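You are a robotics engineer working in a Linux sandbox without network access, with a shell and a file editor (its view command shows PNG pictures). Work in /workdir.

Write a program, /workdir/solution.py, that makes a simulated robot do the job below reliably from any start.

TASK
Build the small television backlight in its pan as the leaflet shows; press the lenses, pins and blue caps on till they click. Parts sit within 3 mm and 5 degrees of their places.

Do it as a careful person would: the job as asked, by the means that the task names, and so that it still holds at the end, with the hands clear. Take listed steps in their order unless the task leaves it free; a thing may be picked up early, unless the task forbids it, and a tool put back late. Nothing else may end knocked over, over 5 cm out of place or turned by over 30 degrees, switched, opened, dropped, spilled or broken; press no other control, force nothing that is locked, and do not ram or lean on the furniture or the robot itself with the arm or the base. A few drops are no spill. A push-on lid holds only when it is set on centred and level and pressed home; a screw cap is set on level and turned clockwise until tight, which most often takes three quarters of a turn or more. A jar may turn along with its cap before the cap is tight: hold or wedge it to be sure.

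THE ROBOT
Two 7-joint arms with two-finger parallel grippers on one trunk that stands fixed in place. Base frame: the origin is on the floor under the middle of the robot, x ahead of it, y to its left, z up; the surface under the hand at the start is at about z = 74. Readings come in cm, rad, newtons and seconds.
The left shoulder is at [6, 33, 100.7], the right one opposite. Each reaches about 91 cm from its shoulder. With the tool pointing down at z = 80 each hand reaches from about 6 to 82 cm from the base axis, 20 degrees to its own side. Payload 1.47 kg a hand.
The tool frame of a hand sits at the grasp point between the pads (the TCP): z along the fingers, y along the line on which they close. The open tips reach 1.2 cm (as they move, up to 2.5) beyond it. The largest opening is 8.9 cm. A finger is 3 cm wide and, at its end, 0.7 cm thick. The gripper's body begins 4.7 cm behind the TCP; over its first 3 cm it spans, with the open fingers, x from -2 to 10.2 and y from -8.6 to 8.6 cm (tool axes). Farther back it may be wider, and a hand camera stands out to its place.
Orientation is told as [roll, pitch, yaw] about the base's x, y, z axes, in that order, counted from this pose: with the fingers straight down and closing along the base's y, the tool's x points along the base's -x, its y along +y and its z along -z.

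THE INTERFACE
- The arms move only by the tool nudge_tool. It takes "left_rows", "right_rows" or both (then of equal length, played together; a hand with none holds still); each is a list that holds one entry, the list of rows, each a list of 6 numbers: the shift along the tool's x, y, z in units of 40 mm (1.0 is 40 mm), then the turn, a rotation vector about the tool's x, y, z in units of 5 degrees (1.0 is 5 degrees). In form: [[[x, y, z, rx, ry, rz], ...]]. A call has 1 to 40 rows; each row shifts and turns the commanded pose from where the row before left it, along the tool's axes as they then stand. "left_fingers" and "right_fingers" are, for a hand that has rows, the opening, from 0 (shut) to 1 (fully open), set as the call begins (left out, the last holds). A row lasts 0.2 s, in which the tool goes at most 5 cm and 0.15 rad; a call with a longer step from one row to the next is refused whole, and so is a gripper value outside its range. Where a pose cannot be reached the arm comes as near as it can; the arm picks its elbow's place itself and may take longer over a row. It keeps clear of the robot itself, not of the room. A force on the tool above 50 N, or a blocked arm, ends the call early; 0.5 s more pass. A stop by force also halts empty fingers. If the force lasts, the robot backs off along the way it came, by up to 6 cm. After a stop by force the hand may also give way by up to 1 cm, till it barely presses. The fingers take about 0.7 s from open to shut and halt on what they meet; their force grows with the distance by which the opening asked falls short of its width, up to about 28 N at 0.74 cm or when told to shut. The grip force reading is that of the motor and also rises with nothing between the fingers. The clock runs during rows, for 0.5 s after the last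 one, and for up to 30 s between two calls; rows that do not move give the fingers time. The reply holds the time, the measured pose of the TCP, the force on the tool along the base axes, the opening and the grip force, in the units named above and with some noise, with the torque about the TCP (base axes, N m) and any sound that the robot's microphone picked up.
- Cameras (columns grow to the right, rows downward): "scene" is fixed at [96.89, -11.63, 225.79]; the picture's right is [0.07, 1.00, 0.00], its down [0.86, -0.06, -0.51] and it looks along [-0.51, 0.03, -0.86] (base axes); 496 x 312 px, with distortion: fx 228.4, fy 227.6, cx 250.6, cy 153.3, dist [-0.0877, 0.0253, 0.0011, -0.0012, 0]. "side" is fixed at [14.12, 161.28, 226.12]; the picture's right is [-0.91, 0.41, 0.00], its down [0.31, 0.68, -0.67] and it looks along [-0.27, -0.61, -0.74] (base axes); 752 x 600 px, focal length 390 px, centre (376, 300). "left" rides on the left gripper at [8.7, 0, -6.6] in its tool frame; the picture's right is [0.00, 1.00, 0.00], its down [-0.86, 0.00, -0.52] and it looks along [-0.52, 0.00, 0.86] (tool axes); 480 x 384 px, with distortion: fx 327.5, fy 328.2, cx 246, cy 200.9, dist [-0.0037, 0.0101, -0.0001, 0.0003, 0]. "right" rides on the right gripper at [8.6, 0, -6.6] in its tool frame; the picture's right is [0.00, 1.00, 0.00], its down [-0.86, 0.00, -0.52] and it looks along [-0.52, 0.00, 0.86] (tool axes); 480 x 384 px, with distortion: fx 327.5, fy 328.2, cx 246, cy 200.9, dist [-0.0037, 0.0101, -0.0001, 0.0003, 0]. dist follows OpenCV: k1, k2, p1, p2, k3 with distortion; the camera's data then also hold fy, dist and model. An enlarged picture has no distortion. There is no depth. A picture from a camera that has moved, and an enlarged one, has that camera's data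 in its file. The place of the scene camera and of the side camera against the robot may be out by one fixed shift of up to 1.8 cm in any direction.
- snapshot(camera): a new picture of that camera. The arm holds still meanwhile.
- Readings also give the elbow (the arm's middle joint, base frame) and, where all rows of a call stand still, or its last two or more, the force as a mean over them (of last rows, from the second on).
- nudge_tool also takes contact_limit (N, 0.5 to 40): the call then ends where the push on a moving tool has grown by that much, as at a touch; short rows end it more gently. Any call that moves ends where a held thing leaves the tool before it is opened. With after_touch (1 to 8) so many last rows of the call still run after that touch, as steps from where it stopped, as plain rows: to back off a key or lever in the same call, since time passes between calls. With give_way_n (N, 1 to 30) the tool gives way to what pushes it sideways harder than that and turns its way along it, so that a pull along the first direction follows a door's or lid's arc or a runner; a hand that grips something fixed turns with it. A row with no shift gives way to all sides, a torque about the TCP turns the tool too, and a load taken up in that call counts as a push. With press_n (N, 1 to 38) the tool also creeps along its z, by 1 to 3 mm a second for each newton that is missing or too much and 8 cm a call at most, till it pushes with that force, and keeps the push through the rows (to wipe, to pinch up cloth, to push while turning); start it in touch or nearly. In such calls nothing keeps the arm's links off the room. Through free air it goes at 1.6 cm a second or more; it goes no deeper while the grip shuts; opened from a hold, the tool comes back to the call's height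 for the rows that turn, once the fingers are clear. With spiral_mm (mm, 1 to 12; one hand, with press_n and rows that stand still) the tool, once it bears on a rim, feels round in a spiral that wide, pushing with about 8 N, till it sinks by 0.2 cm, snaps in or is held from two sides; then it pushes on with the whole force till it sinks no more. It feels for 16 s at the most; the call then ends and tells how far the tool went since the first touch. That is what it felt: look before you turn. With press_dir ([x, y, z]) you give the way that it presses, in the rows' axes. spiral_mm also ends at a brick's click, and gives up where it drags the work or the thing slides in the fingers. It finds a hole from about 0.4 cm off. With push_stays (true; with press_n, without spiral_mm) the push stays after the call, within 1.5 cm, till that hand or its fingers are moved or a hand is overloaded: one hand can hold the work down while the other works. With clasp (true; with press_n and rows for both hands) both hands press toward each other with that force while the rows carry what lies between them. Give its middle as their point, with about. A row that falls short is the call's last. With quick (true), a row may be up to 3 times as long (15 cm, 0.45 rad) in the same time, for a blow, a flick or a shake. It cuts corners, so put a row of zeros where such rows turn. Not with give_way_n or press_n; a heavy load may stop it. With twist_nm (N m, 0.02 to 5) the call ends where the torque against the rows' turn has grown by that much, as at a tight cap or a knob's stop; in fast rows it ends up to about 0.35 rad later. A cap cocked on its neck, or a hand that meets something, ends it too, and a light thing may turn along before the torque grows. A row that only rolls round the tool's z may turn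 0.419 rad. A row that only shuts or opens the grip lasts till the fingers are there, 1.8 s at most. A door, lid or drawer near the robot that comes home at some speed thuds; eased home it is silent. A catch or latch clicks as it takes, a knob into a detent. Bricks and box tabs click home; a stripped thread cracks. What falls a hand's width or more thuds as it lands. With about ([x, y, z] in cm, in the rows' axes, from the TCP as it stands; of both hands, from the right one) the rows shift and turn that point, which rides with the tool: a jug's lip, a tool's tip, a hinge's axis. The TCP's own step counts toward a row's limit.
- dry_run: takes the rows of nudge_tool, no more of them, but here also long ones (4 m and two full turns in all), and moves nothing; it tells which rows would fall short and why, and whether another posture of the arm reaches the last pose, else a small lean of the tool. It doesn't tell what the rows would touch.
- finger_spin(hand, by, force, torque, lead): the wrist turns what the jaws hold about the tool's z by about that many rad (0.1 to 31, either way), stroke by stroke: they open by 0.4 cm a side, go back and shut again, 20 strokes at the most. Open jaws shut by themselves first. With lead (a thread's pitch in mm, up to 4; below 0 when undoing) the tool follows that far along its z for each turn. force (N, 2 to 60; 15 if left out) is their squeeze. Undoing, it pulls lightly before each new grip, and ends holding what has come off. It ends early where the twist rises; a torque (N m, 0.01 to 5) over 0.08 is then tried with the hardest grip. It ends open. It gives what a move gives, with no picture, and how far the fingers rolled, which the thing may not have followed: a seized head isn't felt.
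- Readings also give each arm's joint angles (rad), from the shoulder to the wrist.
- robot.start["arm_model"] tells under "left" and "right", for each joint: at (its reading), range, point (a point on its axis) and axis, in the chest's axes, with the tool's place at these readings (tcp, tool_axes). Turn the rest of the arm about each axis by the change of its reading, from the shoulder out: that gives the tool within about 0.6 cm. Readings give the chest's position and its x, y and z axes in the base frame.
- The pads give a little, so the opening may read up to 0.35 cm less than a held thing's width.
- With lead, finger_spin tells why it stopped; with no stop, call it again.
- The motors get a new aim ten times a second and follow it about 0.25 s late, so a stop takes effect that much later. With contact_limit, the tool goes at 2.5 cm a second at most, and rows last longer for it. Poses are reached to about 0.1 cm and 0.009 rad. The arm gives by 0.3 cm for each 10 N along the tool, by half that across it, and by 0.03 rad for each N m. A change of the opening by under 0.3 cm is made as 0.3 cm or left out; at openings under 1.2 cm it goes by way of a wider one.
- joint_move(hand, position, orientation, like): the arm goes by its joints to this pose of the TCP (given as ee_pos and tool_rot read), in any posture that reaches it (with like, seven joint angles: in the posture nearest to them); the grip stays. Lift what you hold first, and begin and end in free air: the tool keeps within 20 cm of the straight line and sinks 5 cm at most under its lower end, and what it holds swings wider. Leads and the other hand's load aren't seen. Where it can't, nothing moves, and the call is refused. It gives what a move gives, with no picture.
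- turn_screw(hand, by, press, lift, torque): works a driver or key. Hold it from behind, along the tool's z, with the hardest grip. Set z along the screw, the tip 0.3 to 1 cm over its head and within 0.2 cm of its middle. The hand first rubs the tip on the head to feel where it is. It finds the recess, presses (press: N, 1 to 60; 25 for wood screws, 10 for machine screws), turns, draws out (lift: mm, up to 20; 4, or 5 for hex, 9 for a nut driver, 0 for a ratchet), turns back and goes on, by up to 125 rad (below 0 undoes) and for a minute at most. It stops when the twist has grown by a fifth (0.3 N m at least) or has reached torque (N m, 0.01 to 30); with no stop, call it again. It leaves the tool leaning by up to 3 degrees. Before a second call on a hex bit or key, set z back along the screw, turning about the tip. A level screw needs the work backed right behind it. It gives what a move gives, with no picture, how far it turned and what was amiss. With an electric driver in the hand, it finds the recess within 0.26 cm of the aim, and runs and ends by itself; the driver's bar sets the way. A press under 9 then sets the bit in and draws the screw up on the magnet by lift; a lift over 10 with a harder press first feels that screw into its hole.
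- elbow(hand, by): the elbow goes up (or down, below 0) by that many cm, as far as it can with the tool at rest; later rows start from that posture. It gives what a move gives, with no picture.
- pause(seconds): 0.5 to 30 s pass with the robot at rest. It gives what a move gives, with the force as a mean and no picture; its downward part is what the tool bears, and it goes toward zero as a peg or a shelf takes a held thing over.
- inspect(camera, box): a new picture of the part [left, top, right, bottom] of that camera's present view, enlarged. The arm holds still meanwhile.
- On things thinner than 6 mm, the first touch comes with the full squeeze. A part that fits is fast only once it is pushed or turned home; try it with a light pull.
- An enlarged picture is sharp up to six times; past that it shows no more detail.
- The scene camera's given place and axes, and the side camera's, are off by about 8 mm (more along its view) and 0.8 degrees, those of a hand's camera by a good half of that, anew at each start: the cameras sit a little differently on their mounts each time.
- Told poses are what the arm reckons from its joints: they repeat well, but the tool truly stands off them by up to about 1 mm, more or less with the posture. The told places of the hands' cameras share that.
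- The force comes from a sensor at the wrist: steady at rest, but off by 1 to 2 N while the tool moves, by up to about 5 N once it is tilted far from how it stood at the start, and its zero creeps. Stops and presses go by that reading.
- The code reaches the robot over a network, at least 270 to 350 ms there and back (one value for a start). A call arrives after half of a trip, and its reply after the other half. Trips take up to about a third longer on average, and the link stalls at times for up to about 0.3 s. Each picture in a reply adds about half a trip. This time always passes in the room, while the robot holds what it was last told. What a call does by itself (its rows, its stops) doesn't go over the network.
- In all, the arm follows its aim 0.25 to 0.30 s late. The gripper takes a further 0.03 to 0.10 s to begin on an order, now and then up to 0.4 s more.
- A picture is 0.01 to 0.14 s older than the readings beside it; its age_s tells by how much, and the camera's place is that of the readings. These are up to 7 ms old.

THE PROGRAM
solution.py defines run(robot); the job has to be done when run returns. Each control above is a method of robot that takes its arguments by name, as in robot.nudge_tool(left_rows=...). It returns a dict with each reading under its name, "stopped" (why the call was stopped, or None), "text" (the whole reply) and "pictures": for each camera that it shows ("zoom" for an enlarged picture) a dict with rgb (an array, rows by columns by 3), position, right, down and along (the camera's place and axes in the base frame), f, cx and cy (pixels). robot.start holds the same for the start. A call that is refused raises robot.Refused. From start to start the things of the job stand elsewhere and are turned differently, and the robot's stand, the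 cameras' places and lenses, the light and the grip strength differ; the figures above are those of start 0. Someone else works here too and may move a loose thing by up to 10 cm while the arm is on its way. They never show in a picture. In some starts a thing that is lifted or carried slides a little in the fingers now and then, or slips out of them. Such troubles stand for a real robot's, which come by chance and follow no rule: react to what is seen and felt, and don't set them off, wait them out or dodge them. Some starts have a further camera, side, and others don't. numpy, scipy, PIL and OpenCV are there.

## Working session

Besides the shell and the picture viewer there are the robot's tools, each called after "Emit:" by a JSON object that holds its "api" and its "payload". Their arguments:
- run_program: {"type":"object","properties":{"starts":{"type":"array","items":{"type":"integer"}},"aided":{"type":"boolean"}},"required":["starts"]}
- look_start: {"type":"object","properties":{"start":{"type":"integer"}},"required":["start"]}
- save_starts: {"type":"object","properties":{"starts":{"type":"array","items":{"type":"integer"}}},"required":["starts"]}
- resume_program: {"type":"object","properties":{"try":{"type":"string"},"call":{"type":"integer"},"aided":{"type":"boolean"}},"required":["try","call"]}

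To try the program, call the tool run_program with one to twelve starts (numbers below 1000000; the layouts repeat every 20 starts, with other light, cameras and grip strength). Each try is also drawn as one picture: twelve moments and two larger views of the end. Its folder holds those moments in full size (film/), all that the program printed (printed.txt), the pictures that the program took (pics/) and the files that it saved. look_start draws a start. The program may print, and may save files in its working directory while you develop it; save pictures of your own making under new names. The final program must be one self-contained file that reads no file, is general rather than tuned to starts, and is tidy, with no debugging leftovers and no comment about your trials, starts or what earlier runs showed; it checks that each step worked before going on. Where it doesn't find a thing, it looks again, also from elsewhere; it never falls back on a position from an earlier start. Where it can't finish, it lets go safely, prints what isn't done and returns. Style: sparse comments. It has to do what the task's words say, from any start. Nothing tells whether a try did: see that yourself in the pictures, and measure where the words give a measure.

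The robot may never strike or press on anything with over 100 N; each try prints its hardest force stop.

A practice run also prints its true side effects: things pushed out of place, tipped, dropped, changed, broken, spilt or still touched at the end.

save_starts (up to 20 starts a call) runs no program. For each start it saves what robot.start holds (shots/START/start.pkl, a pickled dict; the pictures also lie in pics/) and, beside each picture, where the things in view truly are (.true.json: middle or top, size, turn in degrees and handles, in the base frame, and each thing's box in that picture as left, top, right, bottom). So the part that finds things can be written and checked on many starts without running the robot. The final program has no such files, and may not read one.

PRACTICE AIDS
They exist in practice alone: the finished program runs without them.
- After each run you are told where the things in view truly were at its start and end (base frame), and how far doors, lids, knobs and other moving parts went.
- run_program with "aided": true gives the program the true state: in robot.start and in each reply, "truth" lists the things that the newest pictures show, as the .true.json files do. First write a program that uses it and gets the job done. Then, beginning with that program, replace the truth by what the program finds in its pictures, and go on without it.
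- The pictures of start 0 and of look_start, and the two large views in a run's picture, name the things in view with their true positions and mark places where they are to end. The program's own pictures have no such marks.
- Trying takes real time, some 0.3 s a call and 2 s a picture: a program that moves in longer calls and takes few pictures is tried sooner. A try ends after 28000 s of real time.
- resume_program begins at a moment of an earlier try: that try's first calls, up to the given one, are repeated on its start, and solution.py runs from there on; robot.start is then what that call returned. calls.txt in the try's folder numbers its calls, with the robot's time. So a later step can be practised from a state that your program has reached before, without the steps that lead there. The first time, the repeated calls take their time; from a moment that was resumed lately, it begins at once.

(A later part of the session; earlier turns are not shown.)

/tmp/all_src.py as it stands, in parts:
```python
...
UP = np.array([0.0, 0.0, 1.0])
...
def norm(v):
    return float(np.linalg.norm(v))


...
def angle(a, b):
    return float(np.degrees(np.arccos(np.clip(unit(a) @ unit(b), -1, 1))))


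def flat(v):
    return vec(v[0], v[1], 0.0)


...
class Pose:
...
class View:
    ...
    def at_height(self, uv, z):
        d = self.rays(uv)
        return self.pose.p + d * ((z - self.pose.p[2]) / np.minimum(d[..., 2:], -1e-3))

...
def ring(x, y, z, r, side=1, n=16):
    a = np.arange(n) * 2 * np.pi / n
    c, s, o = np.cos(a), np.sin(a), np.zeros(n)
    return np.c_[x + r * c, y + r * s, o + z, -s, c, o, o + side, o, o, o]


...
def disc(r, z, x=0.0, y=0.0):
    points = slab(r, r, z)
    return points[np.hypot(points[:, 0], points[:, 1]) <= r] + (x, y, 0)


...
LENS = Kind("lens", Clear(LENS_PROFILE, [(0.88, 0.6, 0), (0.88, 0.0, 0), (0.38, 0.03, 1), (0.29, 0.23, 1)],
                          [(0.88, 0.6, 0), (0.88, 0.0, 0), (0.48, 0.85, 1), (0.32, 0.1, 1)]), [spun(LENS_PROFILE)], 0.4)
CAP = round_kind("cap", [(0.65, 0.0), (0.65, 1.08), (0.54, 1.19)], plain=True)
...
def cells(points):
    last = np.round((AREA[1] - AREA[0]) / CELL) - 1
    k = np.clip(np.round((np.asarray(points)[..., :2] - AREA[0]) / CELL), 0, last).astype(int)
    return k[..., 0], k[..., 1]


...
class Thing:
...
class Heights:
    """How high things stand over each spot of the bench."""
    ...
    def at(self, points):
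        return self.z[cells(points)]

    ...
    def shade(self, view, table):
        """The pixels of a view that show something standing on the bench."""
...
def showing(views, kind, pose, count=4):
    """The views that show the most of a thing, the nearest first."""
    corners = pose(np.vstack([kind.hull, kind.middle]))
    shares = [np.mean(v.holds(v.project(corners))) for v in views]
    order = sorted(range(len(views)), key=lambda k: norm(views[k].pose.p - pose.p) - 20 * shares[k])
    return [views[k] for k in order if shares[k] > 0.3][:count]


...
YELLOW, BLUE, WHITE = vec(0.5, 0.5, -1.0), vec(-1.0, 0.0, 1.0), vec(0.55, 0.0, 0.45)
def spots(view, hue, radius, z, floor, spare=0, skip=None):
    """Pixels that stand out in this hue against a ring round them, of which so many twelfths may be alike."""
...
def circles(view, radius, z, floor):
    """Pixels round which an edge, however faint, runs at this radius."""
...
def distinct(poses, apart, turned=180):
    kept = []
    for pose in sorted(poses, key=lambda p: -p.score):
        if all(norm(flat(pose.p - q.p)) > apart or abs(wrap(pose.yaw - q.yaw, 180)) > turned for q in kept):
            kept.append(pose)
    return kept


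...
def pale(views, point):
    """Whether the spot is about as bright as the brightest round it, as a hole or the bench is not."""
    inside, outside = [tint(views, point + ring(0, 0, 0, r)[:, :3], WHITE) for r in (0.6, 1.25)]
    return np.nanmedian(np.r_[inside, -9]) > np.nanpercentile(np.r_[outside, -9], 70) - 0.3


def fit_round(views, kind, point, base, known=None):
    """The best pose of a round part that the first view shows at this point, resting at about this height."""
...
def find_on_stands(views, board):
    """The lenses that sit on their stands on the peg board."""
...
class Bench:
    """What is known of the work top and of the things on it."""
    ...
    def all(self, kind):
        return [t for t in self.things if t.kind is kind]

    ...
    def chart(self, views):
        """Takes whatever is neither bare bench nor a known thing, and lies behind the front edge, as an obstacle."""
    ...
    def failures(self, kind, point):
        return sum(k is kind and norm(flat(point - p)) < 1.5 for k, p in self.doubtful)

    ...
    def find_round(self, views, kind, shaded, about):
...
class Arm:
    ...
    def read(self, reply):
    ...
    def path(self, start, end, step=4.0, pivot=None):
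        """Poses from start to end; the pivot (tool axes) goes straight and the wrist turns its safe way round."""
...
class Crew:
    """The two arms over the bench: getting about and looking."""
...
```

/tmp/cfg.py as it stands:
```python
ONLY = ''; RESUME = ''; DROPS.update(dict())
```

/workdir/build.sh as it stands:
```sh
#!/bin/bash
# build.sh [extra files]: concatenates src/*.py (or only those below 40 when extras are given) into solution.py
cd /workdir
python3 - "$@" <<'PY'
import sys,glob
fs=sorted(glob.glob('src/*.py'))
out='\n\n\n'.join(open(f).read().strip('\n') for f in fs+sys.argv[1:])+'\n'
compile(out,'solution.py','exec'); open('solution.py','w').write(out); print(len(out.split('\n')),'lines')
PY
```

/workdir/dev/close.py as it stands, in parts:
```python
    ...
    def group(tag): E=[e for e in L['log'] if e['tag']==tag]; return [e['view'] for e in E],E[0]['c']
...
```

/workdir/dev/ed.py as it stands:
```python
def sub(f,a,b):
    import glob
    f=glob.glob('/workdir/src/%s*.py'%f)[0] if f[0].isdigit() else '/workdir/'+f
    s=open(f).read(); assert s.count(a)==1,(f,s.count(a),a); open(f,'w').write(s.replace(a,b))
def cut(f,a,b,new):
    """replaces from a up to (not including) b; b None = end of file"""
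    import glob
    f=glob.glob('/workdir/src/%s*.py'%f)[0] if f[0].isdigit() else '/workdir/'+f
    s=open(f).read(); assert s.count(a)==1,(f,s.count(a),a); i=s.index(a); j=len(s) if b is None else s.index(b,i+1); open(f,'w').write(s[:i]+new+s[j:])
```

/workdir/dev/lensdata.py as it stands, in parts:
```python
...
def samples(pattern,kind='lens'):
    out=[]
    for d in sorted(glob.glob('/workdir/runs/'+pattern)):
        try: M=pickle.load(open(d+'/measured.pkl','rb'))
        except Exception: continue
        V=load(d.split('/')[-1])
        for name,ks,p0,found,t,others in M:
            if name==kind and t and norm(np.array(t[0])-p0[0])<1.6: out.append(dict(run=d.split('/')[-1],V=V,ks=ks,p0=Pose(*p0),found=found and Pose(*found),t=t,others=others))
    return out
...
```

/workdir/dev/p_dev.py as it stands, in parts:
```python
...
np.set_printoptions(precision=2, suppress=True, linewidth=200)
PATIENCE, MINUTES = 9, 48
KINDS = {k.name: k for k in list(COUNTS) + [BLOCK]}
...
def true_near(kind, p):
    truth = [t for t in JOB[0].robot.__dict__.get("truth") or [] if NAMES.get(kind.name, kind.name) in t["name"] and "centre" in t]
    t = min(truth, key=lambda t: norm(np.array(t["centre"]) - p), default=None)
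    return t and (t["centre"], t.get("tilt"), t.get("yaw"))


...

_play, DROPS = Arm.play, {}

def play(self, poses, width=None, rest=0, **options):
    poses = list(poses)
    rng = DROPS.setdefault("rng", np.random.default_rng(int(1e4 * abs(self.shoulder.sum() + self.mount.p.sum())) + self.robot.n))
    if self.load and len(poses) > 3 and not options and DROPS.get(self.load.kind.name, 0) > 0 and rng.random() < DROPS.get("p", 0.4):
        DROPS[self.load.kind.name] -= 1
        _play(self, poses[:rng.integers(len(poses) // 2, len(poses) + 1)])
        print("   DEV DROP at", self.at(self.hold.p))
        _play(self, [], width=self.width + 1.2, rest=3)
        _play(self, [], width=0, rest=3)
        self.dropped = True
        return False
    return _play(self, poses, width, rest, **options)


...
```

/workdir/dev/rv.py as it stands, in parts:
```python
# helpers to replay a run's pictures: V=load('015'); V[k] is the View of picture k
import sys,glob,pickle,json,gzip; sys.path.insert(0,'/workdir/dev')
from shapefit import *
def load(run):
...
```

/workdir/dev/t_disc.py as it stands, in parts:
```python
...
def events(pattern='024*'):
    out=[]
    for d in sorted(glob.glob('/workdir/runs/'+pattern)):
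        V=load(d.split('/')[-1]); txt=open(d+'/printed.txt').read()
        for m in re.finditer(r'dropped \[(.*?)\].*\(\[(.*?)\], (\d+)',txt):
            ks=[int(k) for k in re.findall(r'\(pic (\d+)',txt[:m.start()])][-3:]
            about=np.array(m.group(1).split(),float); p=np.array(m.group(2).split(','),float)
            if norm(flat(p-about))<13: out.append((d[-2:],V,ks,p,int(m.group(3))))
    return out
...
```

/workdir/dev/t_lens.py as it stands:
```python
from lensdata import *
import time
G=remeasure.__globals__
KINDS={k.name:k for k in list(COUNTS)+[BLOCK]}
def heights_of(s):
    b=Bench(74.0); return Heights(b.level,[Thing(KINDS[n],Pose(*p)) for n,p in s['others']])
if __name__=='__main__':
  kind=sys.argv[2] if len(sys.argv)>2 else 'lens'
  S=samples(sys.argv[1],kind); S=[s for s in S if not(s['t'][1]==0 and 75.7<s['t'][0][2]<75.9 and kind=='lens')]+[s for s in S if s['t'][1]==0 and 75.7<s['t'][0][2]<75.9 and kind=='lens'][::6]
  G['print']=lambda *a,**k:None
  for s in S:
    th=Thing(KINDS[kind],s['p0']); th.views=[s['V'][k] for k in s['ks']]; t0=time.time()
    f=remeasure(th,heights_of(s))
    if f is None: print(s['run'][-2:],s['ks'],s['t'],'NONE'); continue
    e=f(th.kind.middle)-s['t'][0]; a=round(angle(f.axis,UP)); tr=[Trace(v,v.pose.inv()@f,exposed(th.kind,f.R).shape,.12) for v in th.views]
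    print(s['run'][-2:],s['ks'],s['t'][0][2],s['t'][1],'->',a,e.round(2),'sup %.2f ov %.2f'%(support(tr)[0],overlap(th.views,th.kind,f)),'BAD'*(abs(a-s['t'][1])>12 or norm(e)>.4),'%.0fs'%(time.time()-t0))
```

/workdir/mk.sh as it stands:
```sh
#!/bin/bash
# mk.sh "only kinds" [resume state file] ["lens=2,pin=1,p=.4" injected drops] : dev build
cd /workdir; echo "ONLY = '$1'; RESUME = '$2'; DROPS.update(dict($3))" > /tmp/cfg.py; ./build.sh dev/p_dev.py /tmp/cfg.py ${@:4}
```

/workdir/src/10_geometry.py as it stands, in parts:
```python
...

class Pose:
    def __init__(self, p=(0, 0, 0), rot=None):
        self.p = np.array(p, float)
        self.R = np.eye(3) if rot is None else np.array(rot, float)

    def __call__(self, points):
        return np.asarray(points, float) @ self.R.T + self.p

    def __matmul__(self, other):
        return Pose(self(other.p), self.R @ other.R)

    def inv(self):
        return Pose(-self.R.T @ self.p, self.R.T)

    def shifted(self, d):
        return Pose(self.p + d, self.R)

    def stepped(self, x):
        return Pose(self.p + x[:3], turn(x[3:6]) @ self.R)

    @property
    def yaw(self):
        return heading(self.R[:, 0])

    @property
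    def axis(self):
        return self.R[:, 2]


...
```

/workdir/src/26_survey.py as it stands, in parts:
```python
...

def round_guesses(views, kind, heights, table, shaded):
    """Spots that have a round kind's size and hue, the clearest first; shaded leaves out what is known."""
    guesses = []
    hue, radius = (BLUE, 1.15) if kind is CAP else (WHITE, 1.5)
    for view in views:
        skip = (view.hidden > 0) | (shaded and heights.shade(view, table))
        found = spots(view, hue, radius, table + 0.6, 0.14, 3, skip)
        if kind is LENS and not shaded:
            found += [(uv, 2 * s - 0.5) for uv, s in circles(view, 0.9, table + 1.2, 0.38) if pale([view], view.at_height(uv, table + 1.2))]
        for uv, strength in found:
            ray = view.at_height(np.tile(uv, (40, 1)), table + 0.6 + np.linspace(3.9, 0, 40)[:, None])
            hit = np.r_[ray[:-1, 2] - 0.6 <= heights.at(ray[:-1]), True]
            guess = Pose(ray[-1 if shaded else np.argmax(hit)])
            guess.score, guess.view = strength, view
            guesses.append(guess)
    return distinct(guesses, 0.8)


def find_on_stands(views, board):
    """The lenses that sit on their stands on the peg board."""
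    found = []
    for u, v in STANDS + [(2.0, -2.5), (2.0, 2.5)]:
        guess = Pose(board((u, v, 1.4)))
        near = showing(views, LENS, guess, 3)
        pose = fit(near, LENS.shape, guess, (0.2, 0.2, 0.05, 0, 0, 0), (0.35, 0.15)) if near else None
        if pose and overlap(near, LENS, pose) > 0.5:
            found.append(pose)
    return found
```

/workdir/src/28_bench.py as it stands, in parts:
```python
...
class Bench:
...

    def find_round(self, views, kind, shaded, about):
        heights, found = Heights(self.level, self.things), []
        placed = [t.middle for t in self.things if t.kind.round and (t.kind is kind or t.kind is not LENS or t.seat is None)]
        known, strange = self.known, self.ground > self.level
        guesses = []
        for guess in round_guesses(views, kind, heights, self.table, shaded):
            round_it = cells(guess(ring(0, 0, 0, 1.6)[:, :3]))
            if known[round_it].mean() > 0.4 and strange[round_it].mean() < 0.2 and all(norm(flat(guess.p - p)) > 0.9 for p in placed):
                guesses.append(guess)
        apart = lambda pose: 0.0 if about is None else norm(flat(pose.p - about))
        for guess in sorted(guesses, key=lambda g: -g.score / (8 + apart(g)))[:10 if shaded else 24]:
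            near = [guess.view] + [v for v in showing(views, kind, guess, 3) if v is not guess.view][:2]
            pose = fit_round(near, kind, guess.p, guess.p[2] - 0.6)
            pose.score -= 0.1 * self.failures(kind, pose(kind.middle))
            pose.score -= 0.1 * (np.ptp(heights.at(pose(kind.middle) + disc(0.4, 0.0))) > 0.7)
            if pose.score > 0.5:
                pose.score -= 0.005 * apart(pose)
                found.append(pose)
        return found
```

```bash
cd /workdir && python3 - <<'E'
import sys; sys.path.insert(0,'/workdir/dev')
from ed import *
sub('10','''class Pose:
''','''class Pose:
    score = 1.0

''')
E
cd dev && cat > t_find.py <<'E'
from t_lens import *
import re
def events(pattern='024*'):
    out=[]
    for d in sorted(glob.glob('/workdir/runs/'+pattern)):
        V=load(d.split('/')[-1]); txt=open(d+'/printed.txt').read(); M=pickle.load(open(d+'/measured.pkl','rb'))
        b=Bench(74.0); b.things=[Thing(KINDS[n],Pose(*p)) for n,p in M[0][5]]; b.chart([V[k] for k in range(1,11)])
        for m in re.finditer(r'dropped \[(.*?)\].*\(\[(.*?)\], (\d+)',txt):
            ks=[int(k) for k in re.findall(r'\(pic (\d+)',txt[:m.start()])][-3:]
            about=np.array(m.group(1).split(),float); p=np.array(m.group(2).split(','),float)
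            others=[e for e in M if e[1][-1]<ks[0]][-1][5]
            if norm(flat(p-about))<13:
                b.things=[Thing(KINDS[n],Pose(*q)) for n,q in others if n!='lens' or norm(q[0]-p)>1.2]
                yield d[-2:],b,[V[k] for k in ks],about,p,int(m.group(3))
for run,b,views,about,p,tilt in events():
    t0=time.time()
    found=b.find_round(views,LENS,True,about); n=len(found)
    if not any(f.score>.68 for f in found): found+=b.find_round(views,LENS,False,about)
    found.sort(key=lambda f:-f.score); ok=[norm(flat(f(LENS.middle)-p))<.8 for f in found]
    k=ok.index(True) if any(ok) else None
    print(run,p,tilt,'rank',k,'' if k is None else ('%.2f'%found[k].score,round(angle(found[k].axis,UP)),(found[k](LENS.middle)-p).round(1)),[('%.2f'%f.score,f.p.round()) for f,o in zip(found,ok) if not o][:2],'%.0fs'%(time.time()-t0))
E
python3 t_find.py | sed -e 's/array//g'
```

```text
21 [53.3 -5.7 74.4] 180 rank 0 ('0.83', 178, ([-0.1, -0. ,  0.1])) [] 1s
21 [ 65.7 -10.5  75.1] 144 rank 0 ('0.57', 143, ([-0.1, -0. , -0. ])) [('0.48', ([ 62., -25.,  78.])), ('0.45', ([59.,  5., 77.]))] 16s
21 [ 44.4 -12.4  74.9] 90 rank 0 ('0.80', 90, ([-0.1, -0. , -0. ])) [] 1s
21 [49.8 -9.4 74.9] 90 rank 0 ('0.82', 88, ([-0.3, -0.1, -0.1])) [] 1s
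21 [69.2 13.3 74.5] 0 rank None  [('0.47', ([60.,  6., 77.])), ('0.42', ([54., 22., 75.]))] 15s
25 [70.6 -8.9 74.8] 0 rank None  [('0.64', ([ 61., -24.,  75.])), ('0.64', ([ 61., -24.,  75.]))] 19s
25 [75.5 -8.7 74.8] 0 rank None  [('0.48', ([ 72., -23.,  77.])), ('0.48', ([66., -2., 78.]))] 21s
25 [ 65.6 -26.8  74.4] 0 rank 0 ('0.74', 18, ([ 0.1, -0.2, -0.3])) [('0.46', ([ 53., -25.,  75.])), ('0.45', ([ 58., -24.,  74.]))] 3s
25 [ 56.6 -43.3  74.4] 180 rank 0 ('0.77', 178, ([ 0. , -0.1,  0.1])) [('0.48', ([ 60., -24.,  75.])), ('0.41', ([ 55., -25.,  74.]))] 2s
26 [ 51.7 -38.8  74.9] 77 rank 0 ('0.74', 80, ([-0.1,  0.1, -0.2])) [('0.45', ([ 54., -17.,  75.]))] 2s
26 [77.2  0.1 74.5] 180 rank None  [] 16s
26 [ 60.8 -45.8  74.9] 90 rank 0 ('0.77', 88, ([-0. ,  0.2, -0.1])) [] 1s
26 [ 47.8 -11.2  74.9] 90 rank 0 ('0.83', 88, ([-0. ,  0.1, -0.1])) [('0.45', ([ 47., -33.,  75.]))] 2s
26 [77.2  0.1 74.5] 180 rank None  [('0.52', ([70.,  4., 75.]))] 16s
26 [ 55.1 -39.9  74.4] 180 rank 0 ('0.83', 179, ([-0. ,  0.1,  0.1])) [] 1s
26 [69.8  3.7 74.5] 5 rank 0 ('0.51', 82, ([-0.2,  0.3, -0.1])) [('0.48', ([ 62., -16.,  78.])), ('0.45', ([ 75., -15.,  77.]))] 16s
32 [ 70.  -23.2  74.4] 0 rank 0 ('0.69', 0, ([-0.1, -0.1,  0.1])) [] 2s
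32 [ 54.5 -31.1  74.9] 90 rank 0 ('0.74', 88, ([-0.1, -0. , -0.1])) [] 1s
37 [ 61.2 -32.7  74.4] 180 rank 0 ('0.75', 179, ([-0.2,  0. ,  0. ])) [] 1s
37 [ 68.9 -11.3  75. ] 12 rank None  [('0.69', ([61.,  8., 75.]))] 1s
37 [ 56.4 -40.9  74.8] 40 rank 0 ('0.65', 18, ([-0.1,  0.1, -0.4])) [('0.46', ([ 70., -36.,  77.])), ('0.43', ([ 66., -60.,  75.]))] 11s
37 [ 52.5 -34.   74.4] 180 rank 0 ('0.68', 170, ([-0.1,  0. ,  0.3])) [] 1s
37 [ 58.7 -11.9  74.4] 0 rank 0 ('0.70', 1, ([-0.1, -0.1, -0.4])) [] 4s
```

```bash
cd /workdir && cat > /tmp/e6.py <<'E'
import sys; sys.path.insert(0,'/workdir/dev')
from ed import *
cut('26','def round_guesses(','def find_on_stands(','''def sighted(view, uv, heights, table):
    """The middle of a round part that shows at this pixel and rests on what is known to stand there."""
    ray = view.at_height(np.tile(uv, (40, 1)), table + 0.6 + np.linspace(3.9, 0, 40)[:, None])
    return ray[np.argmax(np.r_[ray[:-1, 2] - 0.6 <= heights.at(ray[:-1]), True])]


def round_guesses(views, kind, heights, table, shaded):
    """Spots that have a round kind's size and hue, the clearest first; shaded leaves out what is known."""
    guesses = []
    hue, radius = (BLUE, 1.15) if kind is CAP else (WHITE, 1.5)
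    for view in views:
        skip = (view.hidden > 0) | (shaded and heights.shade(view, table))
        for uv, strength in spots(view, hue, radius, table + 0.6, 0.14, 3, skip):
            guess = Pose(view.at_height(uv, table + 0.6) if shaded else sighted(view, uv, heights, table))
            guess.score, guess.view = strength, view
            guesses.append(guess)
    return distinct(guesses, 0.8)


def faint_lenses(views, heights, table):
    """Where a lens may lie on a white ground; only a close look can tell."""
    seen = [(sighted(view, uv, heights, table), score, view) for view in views for uv, score in circles(view, 0.9, table + 1.2, 0.36)]
    guesses = []
    for point, score, view in seen:
        guess = Pose(point - 0.6 * UP)
        guess.score = 0.3 + 0.3 * score + 0.05 * min(2, sum(v is not view and norm(flat(p - point)) < 0.6 for p, _, v in seen))
        if guess.score > 0.5 and pale([view], point):
            guesses.append(guess)
    return distinct(guesses, 0.8)


''')
cut('28','    def find_round(',None,'''    def find_round(self, views, kind, shaded, about):
        heights = Heights(self.level, self.things)
        placed = [t.middle for t in self.things if t.kind.round and (t.kind is kind or t.kind is not LENS or t.seat is None)]
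        known, strange = self.known, self.ground > self.level
        apart = lambda pose: 0.0 if about is None else norm(flat(pose.p - about))

        def likely(guess):
            round_it = cells(guess(ring(0, 0, 0, 1.6)[:, :3]))
            return known[round_it].mean() > 0.4 and strange[round_it].mean() < 0.2 and all(norm(flat(guess.p - p)) > 0.9 for p in placed)

        guesses = filter(likely, round_guesses(views, kind, heights, self.table, shaded))
        found = list(filter(likely, faint_lenses(views, heights, self.table))) if kind is LENS and not shaded else []
        for guess in sorted(guesses, key=lambda g: -g.score / (8 + apart(g)))[:10 if shaded else 20]:
            near = [guess.view] + [v for v in showing(views, kind, guess, 3) if v is not guess.view][:2]
            pose = fit_round(near, kind, guess.p, guess.p[2] - 0.6)
            pose.score -= 0.1 * (np.ptp(heights.at(pose(kind.middle) + disc(0.4, 0.0))) > 0.7)
            found.append(pose)
        for pose in found:
            pose.score -= 0.1 * self.failures(kind, pose(kind.middle)) + 0.005 * apart(pose)
        return [pose for pose in found if pose.score + 0.005 * apart(pose) > 0.5]
''')
E
python3 /tmp/e6.py; cd dev; python3 t_find.py | sed -e 's/array//g' | grep -v -E "rank 0 \('0.[78]"
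```

```text
21 [ 65.7 -10.5  75.1] 144 rank 0 ('0.65', 0, ([-0.3, -0.1, -0.5])) [('0.48', ([ 62., -25.,  78.])), ('0.45', ([59.,  5., 77.]))] 15s
21 [69.2 13.3 74.5] 0 rank 0 ('0.54', 0, ([-0.3,  0.1, -0.1])) [('0.47', ([60.,  6., 77.])), ('0.42', ([54., 22., 75.]))] 10s
25 [70.6 -8.9 74.8] 0 rank 0 ('0.67', 0, ([-0., -0., -0.])) [('0.64', ([ 61., -24.,  75.])), ('0.64', ([ 61., -24.,  75.]))] 15s
25 [75.5 -8.7 74.8] 0 rank 0 ('0.68', 0, ([ 0., -0., -0.])) [('0.54', ([71., -9., 74.])), ('0.48', ([ 72., -23.,  77.]))] 15s
26 [77.2  0.1 74.5] 180 rank 0 ('0.54', 0, ([-0.1,  0.1, -0.1])) [] 13s
26 [77.2  0.1 74.5] 180 rank 0 ('0.54', 0, ([-0.1,  0.1, -0.1])) [('0.53', ([70.,  4., 74.]))] 12s
26 [69.8  3.7 74.5] 5 rank 1 ('0.59', 0, ([-0. ,  0.2, -0.1])) [('0.63', ([73.,  4., 74.])), ('0.53', ([77.,  0., 74.]))] 13s
32 [ 70.  -23.2  74.4] 0 rank 0 ('0.69', 0, ([-0.1, -0.1,  0.1])) [] 2s
37 [ 68.9 -11.3  75. ] 12 rank None  [('0.69', ([61.,  8., 75.]))] 1s
37 [ 56.4 -40.9  74.8] 40 rank 0 ('0.66', 0, ([-0.1,  0. , -0.4])) [('0.50', ([ 48., -43.,  74.])), ('0.46', ([ 70., -36.,  77.]))] 7s
37 [ 52.5 -34.   74.4] 180 rank 0 ('0.68', 170, ([-0.1,  0. ,  0.3])) [] 1s
```

```bash
cd /workdir && sed -i 's/len(poses) > 3 and not options/len(poses) > 5 and not options/; s/PATIENCE, MINUTES = 9, 48/PATIENCE, MINUTES = 9, 60/; s/+ 1100:/+ 1400:/' dev/p_dev.py && python3 - <<'E'
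import sys; sys.path.insert(0,'/workdir/dev')
from ed import *
sub('dev/p_dev.py','''_play, DROPS =''','''_search = Crew.search


def search(self, kind, about=None):
    ok = _search(self, kind, about)
    if ok and self.robot.__dict__.get("truth"):
        t = self.bench.all(kind)[-1]
        true = true_near(kind, t.middle)
        if not true or norm(t.middle - true[0]) > 0.7:
            print("      TRUE?", true, about is not None and true_near(kind, about))
    return ok


Crew.search = search
_play, DROPS =''')
E
./mk.sh "" "" "strip=2,lens=3,pin=1,cap=1,p=.45"; cat dev/stats.py
```

```text
2335 lines
import sys,glob,re,collections
for d in sorted(sum([glob.glob(f'/workdir/runs/{a}*') for a in sys.argv[1:]],[])):
    t=open(d+'/printed.txt').read(); out=collections.OrderedDict(); k=None
    for l in t.splitlines():
        m=re.match(r'\s+pick (\S+) (\S+) (\S+)',l)
        if m: k=m.group(1); out.setdefault(k,[]).append(m.group(3)[0] if m.group(3)!='fit' else '')
        elif k:
            for key,c in (('      aim','a'),('   set down','D'),('slipped','S'),("didn't close",'X'),("sit right",'R'),("isn't in its place",'P'),('pan found','F')):
                if key in l: out[k][-1]+=c
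            if l.startswith('      press'): out[k][-1]+='' if 'True' in l else 'n'
    ts=re.findall(r'checkpoint \d+ t (\d+)',t)
    print(d.split('/')[-1],' '.join(f"{k[:3]}[{' '.join(v)}]" for k,v in out.items()),'lost',t.count("isn't where"),'room',t.count('no room'),'drag',t.count('   drag'),'t',ts[-1:] ,t[t.rfind('END'):].strip()[:60])
```

Emit:
{"api": "run_program", "payload": {"starts": [80,82,83,84,87,88,89,90,92,96], "aided": true}}

```text
start 80: the program ran to its end; ended at 775 s after 398 calls; force stops 0; side effects: none; picture: runs/025_start80/film.png
truly, at the start (base frame, cm): small backlight pan middle [70.3, -17.2, 76.3], turned -91.0 degrees; short light strip middle [48.6, -25.0, 75.7], turned 49.0 degrees; short light strip middle [47.3, -43.3, 74.8], turned 4.0 degrees; short light strip middle [74.6, 8.6, 74.3], turned 54.0 degrees; small white reflector middle [73.3, 13.0, 74.9], turned -82.0 degrees; small diffuser middle [74.6, -45.0, 76.1], turned -91.0 degrees; black panel frame middle [55.2, -44.0, 74.4], turned -93.0 degrees; round lens middle [53.6, 19.5, 75.8], turned -90.0 degrees; round lens middle [53.6, 15.5, 75.8], turned -90.0 degrees; round lens middle [53.6, 11.5, 75.8], turned -90.0 degrees; round lens middle [58.6, 19.5, 75.8], turned -90.0 degrees; round lens middle [58.6, 15.5, 75.8], turned -90.0 degrees; round lens middle [58.6, 11.5, 75.8], turned -90.0 degrees; support pin middle [76.8, -1.2, 74.5], turned -139.0 degrees; support pin middle [69.2, -1.1, 74.5], turned 14.0 degrees; blue push cap middle [52.4, -5.7, 74.6], turned -142.0 degrees
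truly, at the end (base frame, cm): small backlight pan middle [70.2, -17.3, 76.3], turned -90.0 degrees; short light strip middle [70.2, -11.0, 74.9], turned 90.0 degrees; short light strip middle [70.2, -23.7, 74.9], turned -90.0 degrees; short light strip middle [70.2, -17.4, 74.9], turned 90.0 degrees; small white reflector middle [73.3, 13.0, 74.9], turned -82.0 degrees; small diffuser middle [74.6, -45.0, 76.1], turned -91.0 degrees; black panel frame middle [55.2, -44.0, 74.4], turned -93.0 degrees; round lens middle [61.5, -10.8, 74.4], turned 168.0 degrees; round lens middle [67.5, -17.3, 75.3], turned -110.0 degrees; round lens middle [57.0, -7.1, 74.4], turned 39.0 degrees; round lens middle [67.3, -8.9, 74.8], turned -147.0 degrees; support pin middle [69.2, -1.1, 74.5], turned 14.0 degrees; blue push cap middle [52.4, -5.7, 74.6], turned -142.0 degrees; blue push cap middle [48.1, -3.4, 74.6], turned -14.0 degrees; strip rest middle [54.0, -18.6, 74.8], turned -98.0 degrees; peg board middle [56.1, 9.5, 74.8], turned -90.0 degrees
truly, parts that move: white spares box inner wall turns from 90 (shut) to 0 (open) degrees: 0 at the start, 0 to 0 on the way, 0 at the end; white spares box right front ear turns from 90 (shut) to 0 (open) degrees: -0 at the start, -0 to -0 on the way, -0 at the end; white spares box wall top turns from 90 (shut) to 0 (open) degrees: -0 at the start, -0 to -0 on the way, -0 at the end
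                                                                                                                                                                                                                                                                                                                                                                                                                                                                                                                                                                                                                                                                                                                                                                                                                                                                                                                                                                                                                                                                                                                                                                                                                                                                                                                                                                                                                                                                                                                                                                                                                                                                                                                                                                                                                                                                                                                                                                                                                                                                                                                                                                                                                                                                                                                                                                                                                                                                                                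                     END {'lens': 3, 'reflector': 1, 'pin': 2, 'diffuser': 1, 'frame': 1, 'cap': 4}

start 82: the program ran to its end; ended at 421 s after 213 calls; force stops 0; side effects: none; picture: runs/025_start82/film.png
truly, at the start (base frame, cm): small backlight pan middle [70.1, -6.0, 76.3], turned -90.0 degrees; short light strip middle [54.2, -15.1, 75.0], turned 32.0 degrees; short light strip middle [80.0, -9.1, 74.2], turned -176.0 degrees; small white reflector middle [76.6, 32.4, 74.9], turned 87.0 degrees; small diffuser middle [77.9, -37.3, 76.1], turned -83.0 degrees; black panel frame middle [56.5, -36.4, 74.4], turned -93.0 degrees; round lens middle [53.6, 29.5, 75.8], turned -90.0 degrees; round lens middle [53.6, 25.5, 75.8], turned -90.0 degrees; round lens middle [53.6, 21.5, 75.8], turned -90.0 degrees; round lens middle [58.6, 29.5, 75.8], turned -90.0 degrees; round lens middle [58.6, 25.5, 75.8], turned -90.0 degrees; round lens middle [58.6, 21.5, 75.8], turned -90.0 degrees; support pin middle [47.0, 1.2, 74.5], turned 104.0 degrees; blue push cap middle [78.4, 10.2, 74.6], turned -131.0 degrees; blue push cap middle [48.6, 18.2, 74.6], turned 135.0 degrees; blue push cap middle [71.8, 14.1, 74.6], turned -72.0 degrees
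truly, at the end (base frame, cm): small backlight pan middle [70.1, -6.0, 76.3], turned -90.0 degrees; short light strip middle [70.1, 0.4, 74.9], turned 90.0 degrees; short light strip middle [79.8, -6.6, 74.2], turned -176.0 degrees; short light strip middle [70.1, -12.4, 74.9], turned 90.0 degrees; small white reflector middle [76.6, 32.4, 74.9], turned 87.0 degrees; small diffuser middle [77.9, -37.3, 76.1], turned -83.0 degrees; black panel frame middle [56.5, -36.4, 74.4], turned -93.0 degrees; round lens middle [58.6, 21.5, 75.8], turned -90.0 degrees; support pin middle [77.7, 0.6, 74.5], turned 124.0 degrees; blue push cap middle [78.4, 10.2, 74.6], turned -131.0 degrees; blue push cap middle [71.8, 14.1, 74.6], turned -72.0 degrees; blue push cap middle [85.6, 14.8, 74.6], turned 61.0 degrees; leaflet middle [100.8, -7.2, 87.3], turned -93.0 degrees; white tray middle [64.6, 62.5, 75.2], turned -90.0 degrees; strip rest middle [53.8, -11.4, 74.8], turned -90.0 degrees; peg board middle [56.1, 19.5, 74.8], turned -90.0 degrees
truly, parts that move: white spares box inner wall turns from 90 (shut) to 0 (open) degrees: 0 at the start, 0 to 0 on the way, 0 at the end; white spares box front wall turns from 90 (shut) to 0 (open) degrees: -0 at the start, -0 to -0 on the way, -0 at the end; white spares box wall top turns from 90 (shut) to 0 (open) degrees: -0 at the start, -0 to -0 on the way, -0 at the end; white spares box right front ear turns from 90 (shut) to 0 (open) degrees: -0 at the start, -0 to -0 on the way, -0 at the end; white spares box right side turns from 90 (shut) to 0 (open) degrees: 0 at the start, 0 to 0 on the way, 0 at the end
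                                                                                                                                                                                                                                                                                                                                                                                                                                                                                                                                                                                                                                                                                                                                                                                                                                                                                                                                                                                                                                                                                                                                                                                                                                                                                                                                                                                                                                                                                                                                                                                                                                                                                                                                                                                                                                                                                                                                                                                                                                                                                                                                                                                                                                                                                                                                                                                                                                                                                                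         END {'strip': 1, 'lens': 6, 'reflector': 1, 'pin': 2, 'diffuser': 1, 'frame': 1, 'cap': 4}

start 83: the program ran to its end; ended at 661 s after 346 calls; force stops 0; side effects: none; picture: runs/025_start83/film.png
truly, at the start (base frame, cm): small backlight pan middle [71.7, -7.8, 76.3], turned -90.0 degrees; short light strip middle [53.6, -8.9, 75.6], turned -109.0 degrees; short light strip middle [57.8, -36.1, 74.2], turned -6.0 degrees; short light strip middle [60.2, -29.3, 74.2], turned -127.0 degrees; small white reflector middle [69.8, 17.1, 74.9], turned -98.0 degrees; small diffuser middle [80.7, -38.1, 76.1], turned -74.0 degrees; black panel frame middle [56.0, -38.0, 74.6], turned 98.0 degrees; round lens middle [53.6, 29.5, 75.8], turned -90.0 degrees; round lens middle [53.6, 25.5, 75.8], turned -90.0 degrees; round lens middle [53.6, 21.5, 75.8], turned -90.0 degrees; round lens middle [58.6, 29.5, 75.8], turned -90.0 degrees; round lens middle [58.6, 25.5, 75.8], turned -90.0 degrees; round lens middle [58.6, 21.5, 75.8], turned -90.0 degrees; support pin middle [48.6, 36.6, 73.5], turned 146.0 degrees; support pin middle [50.1, 13.8, 74.8], turned 131.0 degrees; blue push cap middle [64.7, 30.8, 74.6], turned 180.0 degrees
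truly, at the end (base frame, cm): small backlight pan middle [71.6, -7.9, 76.3], turned -89.0 degrees; short light strip middle [71.5, -1.5, 74.9], turned -89.0 degrees; short light strip middle [69.0, -13.0, 75.9], turned 84.0 degrees; short light strip middle [71.6, -8.0, 74.9], turned -89.0 degrees; small white reflector middle [69.8, 17.1, 74.9], turned -98.0 degrees; small diffuser middle [80.7, -38.1, 76.1], turned -74.0 degrees; black panel frame middle [57.0, -44.5, 74.4], turned -180.0 degrees; blue push cap middle [82.8, -7.1, 74.6], turned 177.0 degrees; blue push cap middle [81.1, 24.7, 74.6], turned 115.0 degrees; white tray middle [64.6, 62.5, 75.2], turned -90.0 degrees; silver tuner middle [56.6, -58.1, 74.8], turned -90.0 degrees; black loudspeaker middle [65.6, -57.5, 74.9], turned -92.0 degrees; white spares box right front ear middle [56.0, -74.1, 74.1], turned to -0.0 degrees (shut 90.0, open 0.0); white spares box inner wall middle [67.1, -68.7, 74.1], turned to 0.0 degrees (shut 90.0, open 0.0); white spares box wall top middle [67.1, -71.4, 74.1], turned to -0.0 degrees (shut 90.0, open 0.0); orange lens pack middle [74.6, -57.5, 75.0], turned -95.0 degrees
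truly, parts that move: white spares box inner wall turns from 90 (shut) to 0 (open) degrees: 0 at the start, 0 to 0 on the way, 0 at the end; white spares box wall top turns from 90 (shut) to 0 (open) degrees: -0 at the start, -0 to -0 on the way, -0 at the end; white spares box right front ear turns from 90 (shut) to 0 (open) degrees: -0 at the start, -0 to -0 on the way, -0 at the end; white spares box front wall turns from 90 (shut) to 0 (open) degrees: -0 at the start, -0 to -0 on the way, -0 at the end; white spares box left front ear turns from 90 (shut) to 0 (open) degrees: -0 at the start, -0 to -0 on the way, -0 at the end
                                                                                                                                                                                                                                                                                                                                                                                                                                                                                                                                                                                                                                                                                                                                                                                                                                                                                                                                                                                                                                                                                                                                                                                                                                                                                                                                                                                                                                                                                                                                                                                                                                                                                                                                                                                                                               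                                                                                                                                                                                                                                                                                                                                                                                                                                                                                                                                                                                                                                                                          END {'strip': 1, 'lens': 6, 'reflector': 1, 'pin': 2, 'diffuser': 1, 'frame': 1, 'cap': 4}

start 84: the program ran to its end; ended at 824 s after 454 calls; force stops 0; side effects: none; picture: runs/025_start84/film.png
truly, at the start (base frame, cm): small backlight pan middle [71.3, -10.1, 76.3], turned -85.0 degrees; short light strip middle [66.7, 21.6, 75.6], turned 145.0 degrees; short light strip middle [59.9, -37.2, 74.7], turned 133.0 degrees; short light strip middle [52.7, -24.2, 74.6], turned 96.0 degrees; small white reflector middle [71.8, 17.5, 74.9], turned -87.0 degrees; small diffuser middle [81.3, -36.9, 76.1], turned -89.0 degrees; black panel frame middle [57.9, -42.4, 74.4], turned -78.0 degrees; round lens middle [53.6, 24.5, 75.8], turned -90.0 degrees; round lens middle [53.6, 20.5, 75.8], turned -90.0 degrees; round lens middle [53.6, 16.5, 75.8], turned -90.0 degrees; round lens middle [58.6, 24.5, 75.8], turned -90.0 degrees; round lens middle [58.6, 20.5, 75.8], turned -90.0 degrees; round lens middle [58.6, 16.5, 75.8], turned -90.0 degrees; support pin middle [84.6, -1.6, 74.5], turned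 -90.0 degrees; support pin middle [48.8, 6.7, 74.5], turned 113.0 degrees; blue push cap middle [84.0, 13.6, 74.6], turned 170.0 degrees
truly, at the end (base frame, cm): 
truly, parts that move: white spares box inner wall turns from 90 (shut) to 0 (open) degrees: 0 at the start, 0 to 0 on the way, 0 at the end; white spares box right front ear turns from 90 (shut) to 0 (open) degrees: -0 at the start, -0 to -0 on the way, -0 at the end; white spares box wall top turns from 90 (shut) to 0 (open) degrees: -0 at the start, -0 to -0 on the way, -0 at the end; white spares box front wall turns from 90 (shut) to 0 (open) degrees: -0 at the start, -0 to -0 on the way, -0 at the end
                                                                                                                                                                                                                                                                                                                                                                                                                                                                                                                                                                                                                                                                                                                                                                                                                                                                                                                                                                                                                                                                                                                                                                                                                                                                                                                                                                                                                                                                                                                                                                                                                                                                                                                                                                               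                                                                                                                                                                                                                                                                                                                                                                                                                                                                                                                                                                                                                                                                                                                                      END {'lens': 4, 'reflector': 1, 'pin': 2, 'diffuser': 1, 'frame': 1, 'cap': 4}

start 87: the program ran to its end; ended at 1024 s after 548 calls; force stops 0; side effects: none; picture: runs/025_start87/film.png
truly, at the start (base frame, cm): small backlight pan middle [68.7, -27.8, 76.3], turned -89.0 degrees; short light strip middle [70.4, -10.3, 74.2], turned -63.0 degrees; short light strip middle [52.3, -39.1, 75.0], turned 3.0 degrees; short light strip middle [54.3, -55.2, 74.2], turned 10.0 degrees; small white reflector middle [88.1, 5.5, 74.9], turned -179.0 degrees; small diffuser middle [74.3, -57.7, 76.1], turned -97.0 degrees; black panel frame middle [55.5, -53.2, 74.4], turned -86.0 degrees; round lens middle [53.6, 9.5, 75.8], turned -90.0 degrees; round lens middle [53.6, 5.5, 75.8], turned -90.0 degrees; round lens middle [53.6, 1.5, 75.8], turned -90.0 degrees; round lens middle [58.6, 9.5, 75.8], turned -90.0 degrees; round lens middle [58.6, 5.5, 75.8], turned -90.0 degrees; round lens middle [58.6, 1.5, 75.8], turned -90.0 degrees; support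 pin middle [46.8, -14.4, 74.5], turned 65.0 degrees; support pin middle [70.3, 2.4, 74.5], turned 157.0 degrees; blue push cap middle [50.1, -8.2, 74.6], turned 134.0 degrees
truly, at the end (base frame, cm): small backlight pan middle [68.5, -27.8, 76.3], turned -89.0 degrees; short light strip middle [68.7, -34.2, 74.9], turned -89.0 degrees; short light strip middle [68.5, -27.8, 74.9], turned 91.0 degrees; short light strip middle [68.4, -21.4, 74.9], turned 92.0 degrees; small white reflector middle [88.1, 5.5, 74.9], turned -179.0 degrees; small diffuser middle [74.3, -57.7, 76.1], turned -97.0 degrees; black panel frame middle [55.5, -53.2, 74.4], turned -86.0 degrees; round lens middle [64.5, -8.6, 74.4], turned 67.0 degrees; round lens middle [55.5, -49.1, 74.4], turned -4.0 degrees; round lens middle [71.4, -34.1, 75.3], turned -93.0 degrees; support pin middle [70.3, 2.4, 74.5], turned 157.0 degrees; blue push cap middle [62.5, -3.5, 74.6], turned -76.0 degrees; blue push cap middle [80.7, -14.0, 74.6], turned -61.0 degrees; peg board middle [56.1, -0.5, 74.8], turned -90.0 degrees; strip rest middle [54.3, -26.0, 74.8], turned -90.0 degrees; silver tuner middle [56.6, -78.1, 74.8], turned -90.0 degrees
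                                                                                                                                                                                                                                                                                                                                                                                                                                                                                                                                                                                                                                                                                                                                                                                                                                                                                                                                                                                                                                                                                                                                                                                                                                                                                                                                                                                                                                                                                                                                                                                                                                                                                                                                                                                                                                                                                                                                                                                                                                                                                                                                                                                                                                                                                                                                                                                                                                                                                                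                     END {'lens': 2, 'reflector': 1, 'pin': 2, 'diffuser': 1, 'frame': 1, 'cap': 4}

start 88: the program ran to its end; ended at 752 s after 371 calls; force stops 0; side effects: none; picture: runs/025_start88/film.png
truly, at the start (base frame, cm): small backlight pan middle [74.8, -23.0, 76.3], turned -89.0 degrees; short light strip middle [63.1, -17.3, 75.4], turned 171.0 degrees; short light strip middle [67.0, -53.2, 74.7], turned -45.0 degrees; short light strip middle [65.4, -56.6, 74.6], turned 81.0 degrees; small white reflector middle [80.4, 0.7, 74.9], turned -97.0 degrees; small diffuser middle [83.7, -53.1, 76.1], turned -84.0 degrees; black panel frame middle [64.2, -53.4, 74.4], turned -84.0 degrees; round lens middle [58.6, 14.5, 75.8], turned -90.0 degrees; round lens middle [58.6, 10.5, 75.8], turned -90.0 degrees; round lens middle [58.6, 6.5, 75.8], turned -90.0 degrees; round lens middle [63.6, 14.5, 75.8], turned -90.0 degrees; round lens middle [63.6, 10.5, 75.8], turned -90.0 degrees; round lens middle [63.6, 6.5, 75.8], turned -90.0 degrees; support pin middle [75.6, 18.7, 74.5], turned -178.0 degrees; support pin middle [70.5, 12.0, 74.5], turned -78.0 degrees; blue push cap middle [52.5, -9.4, 74.6], turned 132.0 degrees
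truly, at the end (base frame, cm): small backlight pan middle [74.8, -23.0, 76.3], turned -89.0 degrees; short light strip middle [74.8, -22.9, 74.9], turned 91.0 degrees; short light strip middle [74.8, -16.6, 74.9], turned -89.0 degrees; short light strip middle [74.9, -29.3, 74.9], turned 91.0 degrees; small white reflector middle [80.4, 0.7, 74.9], turned -97.0 degrees; small diffuser middle [83.7, -53.1, 76.1], turned -84.0 degrees; black panel frame middle [64.2, -53.4, 74.4], turned -84.0 degrees; round lens middle [79.5, -18.5, 74.8], turned 156.0 degrees; round lens middle [72.1, -23.0, 75.3], turned -90.0 degrees; round lens middle [72.2, -29.4, 75.3], turned -87.0 degrees; round lens middle [70.8, -14.1, 74.8], turned 178.0 degrees; round lens middle [77.5, -16.6, 75.3], turned -68.0 degrees; round lens middle [72.1, -16.6, 75.3], turned -88.0 degrees; support pin middle [75.6, 18.7, 74.5], turned -178.0 degrees; support pin middle [70.5, 12.0, 74.5], turned -78.0 degrees; blue push cap middle [84.6, -15.8, 74.6], turned 5.0 degrees
                                                                                                                                                                                                                                                                                                                                                                                                                                                                                                                                                                                                                                                                                                                                                                                                                                                                                                                                                                                                                                                                                                                                                                                                                                                                                                                                                                                           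                                                                                                                                                                                                                                                                                                                                                                                                                                                                                                                                                                                                                                                                                                                                                                                                                                                                                                                                                                                                                                                                                                                          END {'lens': 2, 'reflector': 1, 'pin': 2, 'diffuser': 1, 'frame': 1, 'cap': 4}

start 89: the program ran to its end; ended at 501 s after 273 calls; force stops 0; side effects: none; picture: runs/025_start89/film.png
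truly, at the start (base frame, cm): small backlight pan middle [69.6, -13.2, 76.3], turned -92.0 degrees; short light strip middle [50.0, 2.5, 74.8], turned -108.0 degrees; short light strip middle [56.7, -40.8, 74.2], turned 111.0 degrees; short light strip middle [55.6, -37.2, 74.2], turned 136.0 degrees; small white reflector middle [75.8, 13.8, 74.9], turned -101.0 degrees; small diffuser middle [74.7, -40.1, 76.1], turned -95.0 degrees; black panel frame middle [56.4, -43.2, 74.5], turned -95.0 degrees; round lens middle [53.6, 24.5, 75.8], turned -90.0 degrees; round lens middle [53.6, 20.5, 75.8], turned -90.0 degrees; round lens middle [53.6, 16.5, 75.8], turned -90.0 degrees; round lens middle [58.6, 24.5, 75.8], turned -90.0 degrees; round lens middle [58.6, 20.5, 75.8], turned -90.0 degrees; round lens middle [58.6, 16.5, 75.8], turned -90.0 degrees; support pin middle [66.7, -0.2, 74.5], turned -88.0 degrees; support pin middle [56.4, 10.4, 75.3], turned -88.0 degrees; blue push cap middle [81.2, -3.8, 74.6], turned 101.0 degrees
truly, at the end (base frame, cm): small backlight pan middle [69.4, -12.9, 76.3], turned -93.0 degrees; short light strip middle [69.7, -6.5, 74.9], turned -93.0 degrees; short light strip middle [68.9, -18.9, 74.9], turned -93.0 degrees; short light strip middle [67.1, 0.1, 74.2], turned -86.0 degrees; small white reflector middle [76.0, 14.0, 74.9], turned -101.0 degrees; small diffuser middle [74.7, -40.1, 76.1], turned -95.0 degrees; black panel frame middle [64.6, -15.8, 77.2], turned -121.0 degrees; round lens middle [53.6, 16.5, 75.8], turned -90.0 degrees; round lens middle [58.6, 20.5, 75.8], turned -90.0 degrees; round lens middle [58.6, 16.5, 75.8], turned -90.0 degrees; support pin middle [68.1, -1.6, 74.5], turned -45.0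 degrees; support pin middle [56.4, 10.4, 75.3], turned -88.0 degrees; blue push cap middle [81.2, -3.8, 74.6], turned 101.0 degrees; blue push cap middle [85.5, -6.2, 74.6], turned 168.0 degrees; white tray middle [64.6, 57.5, 75.2], turned -90.0 degrees; strip rest middle [54.3, -10.9, 74.8], turned -90.0 degrees
truly, parts that move: white spares box inner wall turns from 90 (shut) to 0 (open) degrees: 0 at the start, 0 to 0 on the way, 0 at the end; white spares box right front ear turns from 90 (shut) to 0 (open) degrees: -0 at the start, -0 to -0 on the way, -0 at the end; white spares box front wall turns from 90 (shut) to 0 (open) degrees: -0 at the start, -0 to -0 on the way, -0 at the end; white spares box wall top turns from 90 (shut) to 0 (open) degrees: -0 at the start, -0 to -0 on the way, -0 at the end; white spares box left front ear turns from 90 (shut) to 0 (open) degrees: -0 at the start, -0 to -0 on the way, -0 at the end
                                                                                                                                                                                                                                                                                                                                                                                                                                                                                                                                                                                                                                                                                                                                                                                                                                                                                                                                                                                                                                                                                                                                                                                                                                                                                                                                                                                                                                                                                                  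                                                                                                                                                                                                                                                                                                                                                                                                                                                                                                                                                                                                                                                                                                                                                                                                                                                                                                                                                                                                       END {'strip': 2, 'lens': 6, 'reflector': 1, 'pin': 2, 'diffuser': 1, 'frame': 1, 'cap': 4}

start 90: the program ran to its end; ended at 734 s after 376 calls; force stops 0; side effects: none; picture: runs/025_start90/film.png
truly, at the start (base frame, cm): small backlight pan middle [73.0, -12.3, 76.3], turned -86.0 degrees; short light strip middle [51.9, -33.3, 74.7], turned 122.0 degrees; short light strip middle [49.6, -24.9, 74.8], turned -109.0 degrees; short light strip middle [59.5, -44.0, 75.1], turned 171.0 degrees; small white reflector middle [77.9, 24.5, 74.9], turned -130.0 degrees; small diffuser middle [77.5, -40.9, 76.1], turned -89.0 degrees; black panel frame middle [54.2, -37.2, 74.4], turned -92.0 degrees; round lens middle [54.6, 25.4, 75.8], turned -84.0 degrees; round lens middle [55.0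, 21.5, 75.8], turned -84.0 degrees; round lens middle [55.4, 17.5, 75.8], turned -84.0 degrees; round lens middle [59.6, 25.9, 75.8], turned -84.0 degrees; round lens middle [60.0, 22.0, 75.8], turned -84.0 degrees; round lens middle [60.4, 18.0, 75.8], turned -84.0 degrees; support pin middle [76.7, 5.0, 74.5], turned 87.0 degrees; support pin middle [50.6, 13.3, 74.5], turned -52.0 degrees; blue push cap middle [67.3, 6.4, 74.6], turned -123.0 degrees
truly, at the end (base frame, cm): small backlight pan middle [73.0, -12.3, 76.3], turned -86.0 degrees; short light strip middle [72.9, -12.2, 74.9], turned 94.0 degrees; short light strip middle [73.4, -18.6, 74.9], turned -86.0 degrees; short light strip middle [72.5, -5.9, 74.9], turned -86.0 degrees; small white reflector middle [77.9, 24.5, 74.9], turned -130.0 degrees; small diffuser middle [77.5, -40.9, 76.1], turned -89.0 degrees; black panel frame middle [53.7, -36.9, 74.4], turned -93.0 degrees; round lens middle [67.4, -3.6, 74.8], turned -71.0 degrees; round lens middle [75.6, -12.0, 75.3], turned -72.0 degrees; round lens middle [55.6, -40.0, 74.4], turned -162.0 degrees; round lens middle [70.2, -12.4, 75.3], turned -88.0 degrees; round lens middle [69.8, -6.1, 75.3], turned -93.0 degrees; support pin middle [76.7, 5.0, 74.5], turned 87.0 degrees; blue push cap middle [67.3, 6.4, 74.6], turned -123.0 degrees; blue push cap middle [70.6, 4.4, 74.6], turned -106.0 degrees; blue push cap middle [56.0, 8.3, 75.4], turned 20.0 degrees
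truly, parts that move: white spares box inner wall turns from 90 (shut) to 0 (open) degrees: 0 at the start, 0 to 0 on the way, 0 at the end; white spares box right front ear turns from 90 (shut) to 0 (open) degrees: -0 at the start, -0 to -0 on the way, -0 at the end
                                                                                                                                                                                                                                                                                                                                                                                                                                                                                                                                                                                                                                                                                                                                                                                                                                                                                                                                                                                                                                                                                                                                                                                                                                                                                                                                                                                                                                                                                                                                                                                                                                                                                                                                                                                                                                                                                                                                                                                                                                                                                                                                                                                                                  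                                                                                                                                                                                                                                                                                                   END {'lens': 2, 'reflector': 1, 'pin': 2, 'diffuser': 1, 'frame': 1, 'cap': 4}

start 92: the program ran to its end; ended at 767 s after 390 calls; force stops 0; side effects: none; picture: runs/025_start92/film.png
truly, at the start (base frame, cm): small backlight pan middle [70.1, -11.0, 76.3], turned -90.0 degrees; short light strip middle [56.4, -26.4, 74.2], turned 118.0 degrees; short light strip middle [57.2, -0.2, 75.4], turned -166.0 degrees; short light strip middle [52.6, -8.1, 75.5], turned -42.0 degrees; small white reflector middle [86.1, 22.2, 74.9], turned 177.0 degrees; small diffuser middle [76.2, -38.3, 76.1], turned -86.0 degrees; black panel frame middle [55.6, -44.5, 74.4], turned 81.0 degrees; round lens middle [53.6, 24.5, 75.8], turned -90.0 degrees; round lens middle [53.6, 20.5, 75.8], turned -90.0 degrees; round lens middle [53.6, 16.5, 75.8], turned -90.0 degrees; round lens middle [58.6, 24.5, 75.8], turned -90.0 degrees; round lens middle [58.6, 20.5, 75.8], turned -90.0 degrees; round lens middle [58.6, 16.5, 75.8], turned -90.0 degrees; support pin middle [72.6, 9.0, 74.5], turned -83.0 degrees; support pin middle [46.9, 16.2, 74.5], turned -162.0 degrees; blue push cap middle [47.5, 13.2, 74.6], turned -52.0 degrees
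truly, at the end (base frame, cm): 
truly, parts that move: white spares box right front ear turns from 90 (shut) to 0 (open) degrees: -0 at the start, -0 to -0 on the way, -0 at the end; white spares box inner wall turns from 90 (shut) to 0 (open) degrees: 0 at the start, 0 to 0 on the way, 0 at the end; white spares box wall top turns from 90 (shut) to 0 (open) degrees: -0 at the start, -0 to -0 on the way, -0 at the end
                                                                                                                                                                                                                                                                                                                                                                                                                                                                                                                                                                                                                                                                                                                                                                                                                                                                                                                                                                                                                                                                                                                                                                                                                                                                                                                                                                                                                                                                                                                                                                                                                                                                                                                                                                                                                                                                                                                                                                                                                                                    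                                                                                                                                                                                                                                                                                                                                                                                                                                                                 END {'lens': 3, 'reflector': 1, 'pin': 2, 'diffuser': 1, 'frame': 1, 'cap': 4}

start 96: the program ran to its end; ended at 341 s after 185 calls; force stops 0; side effects: none; picture: runs/025_start96/film.png
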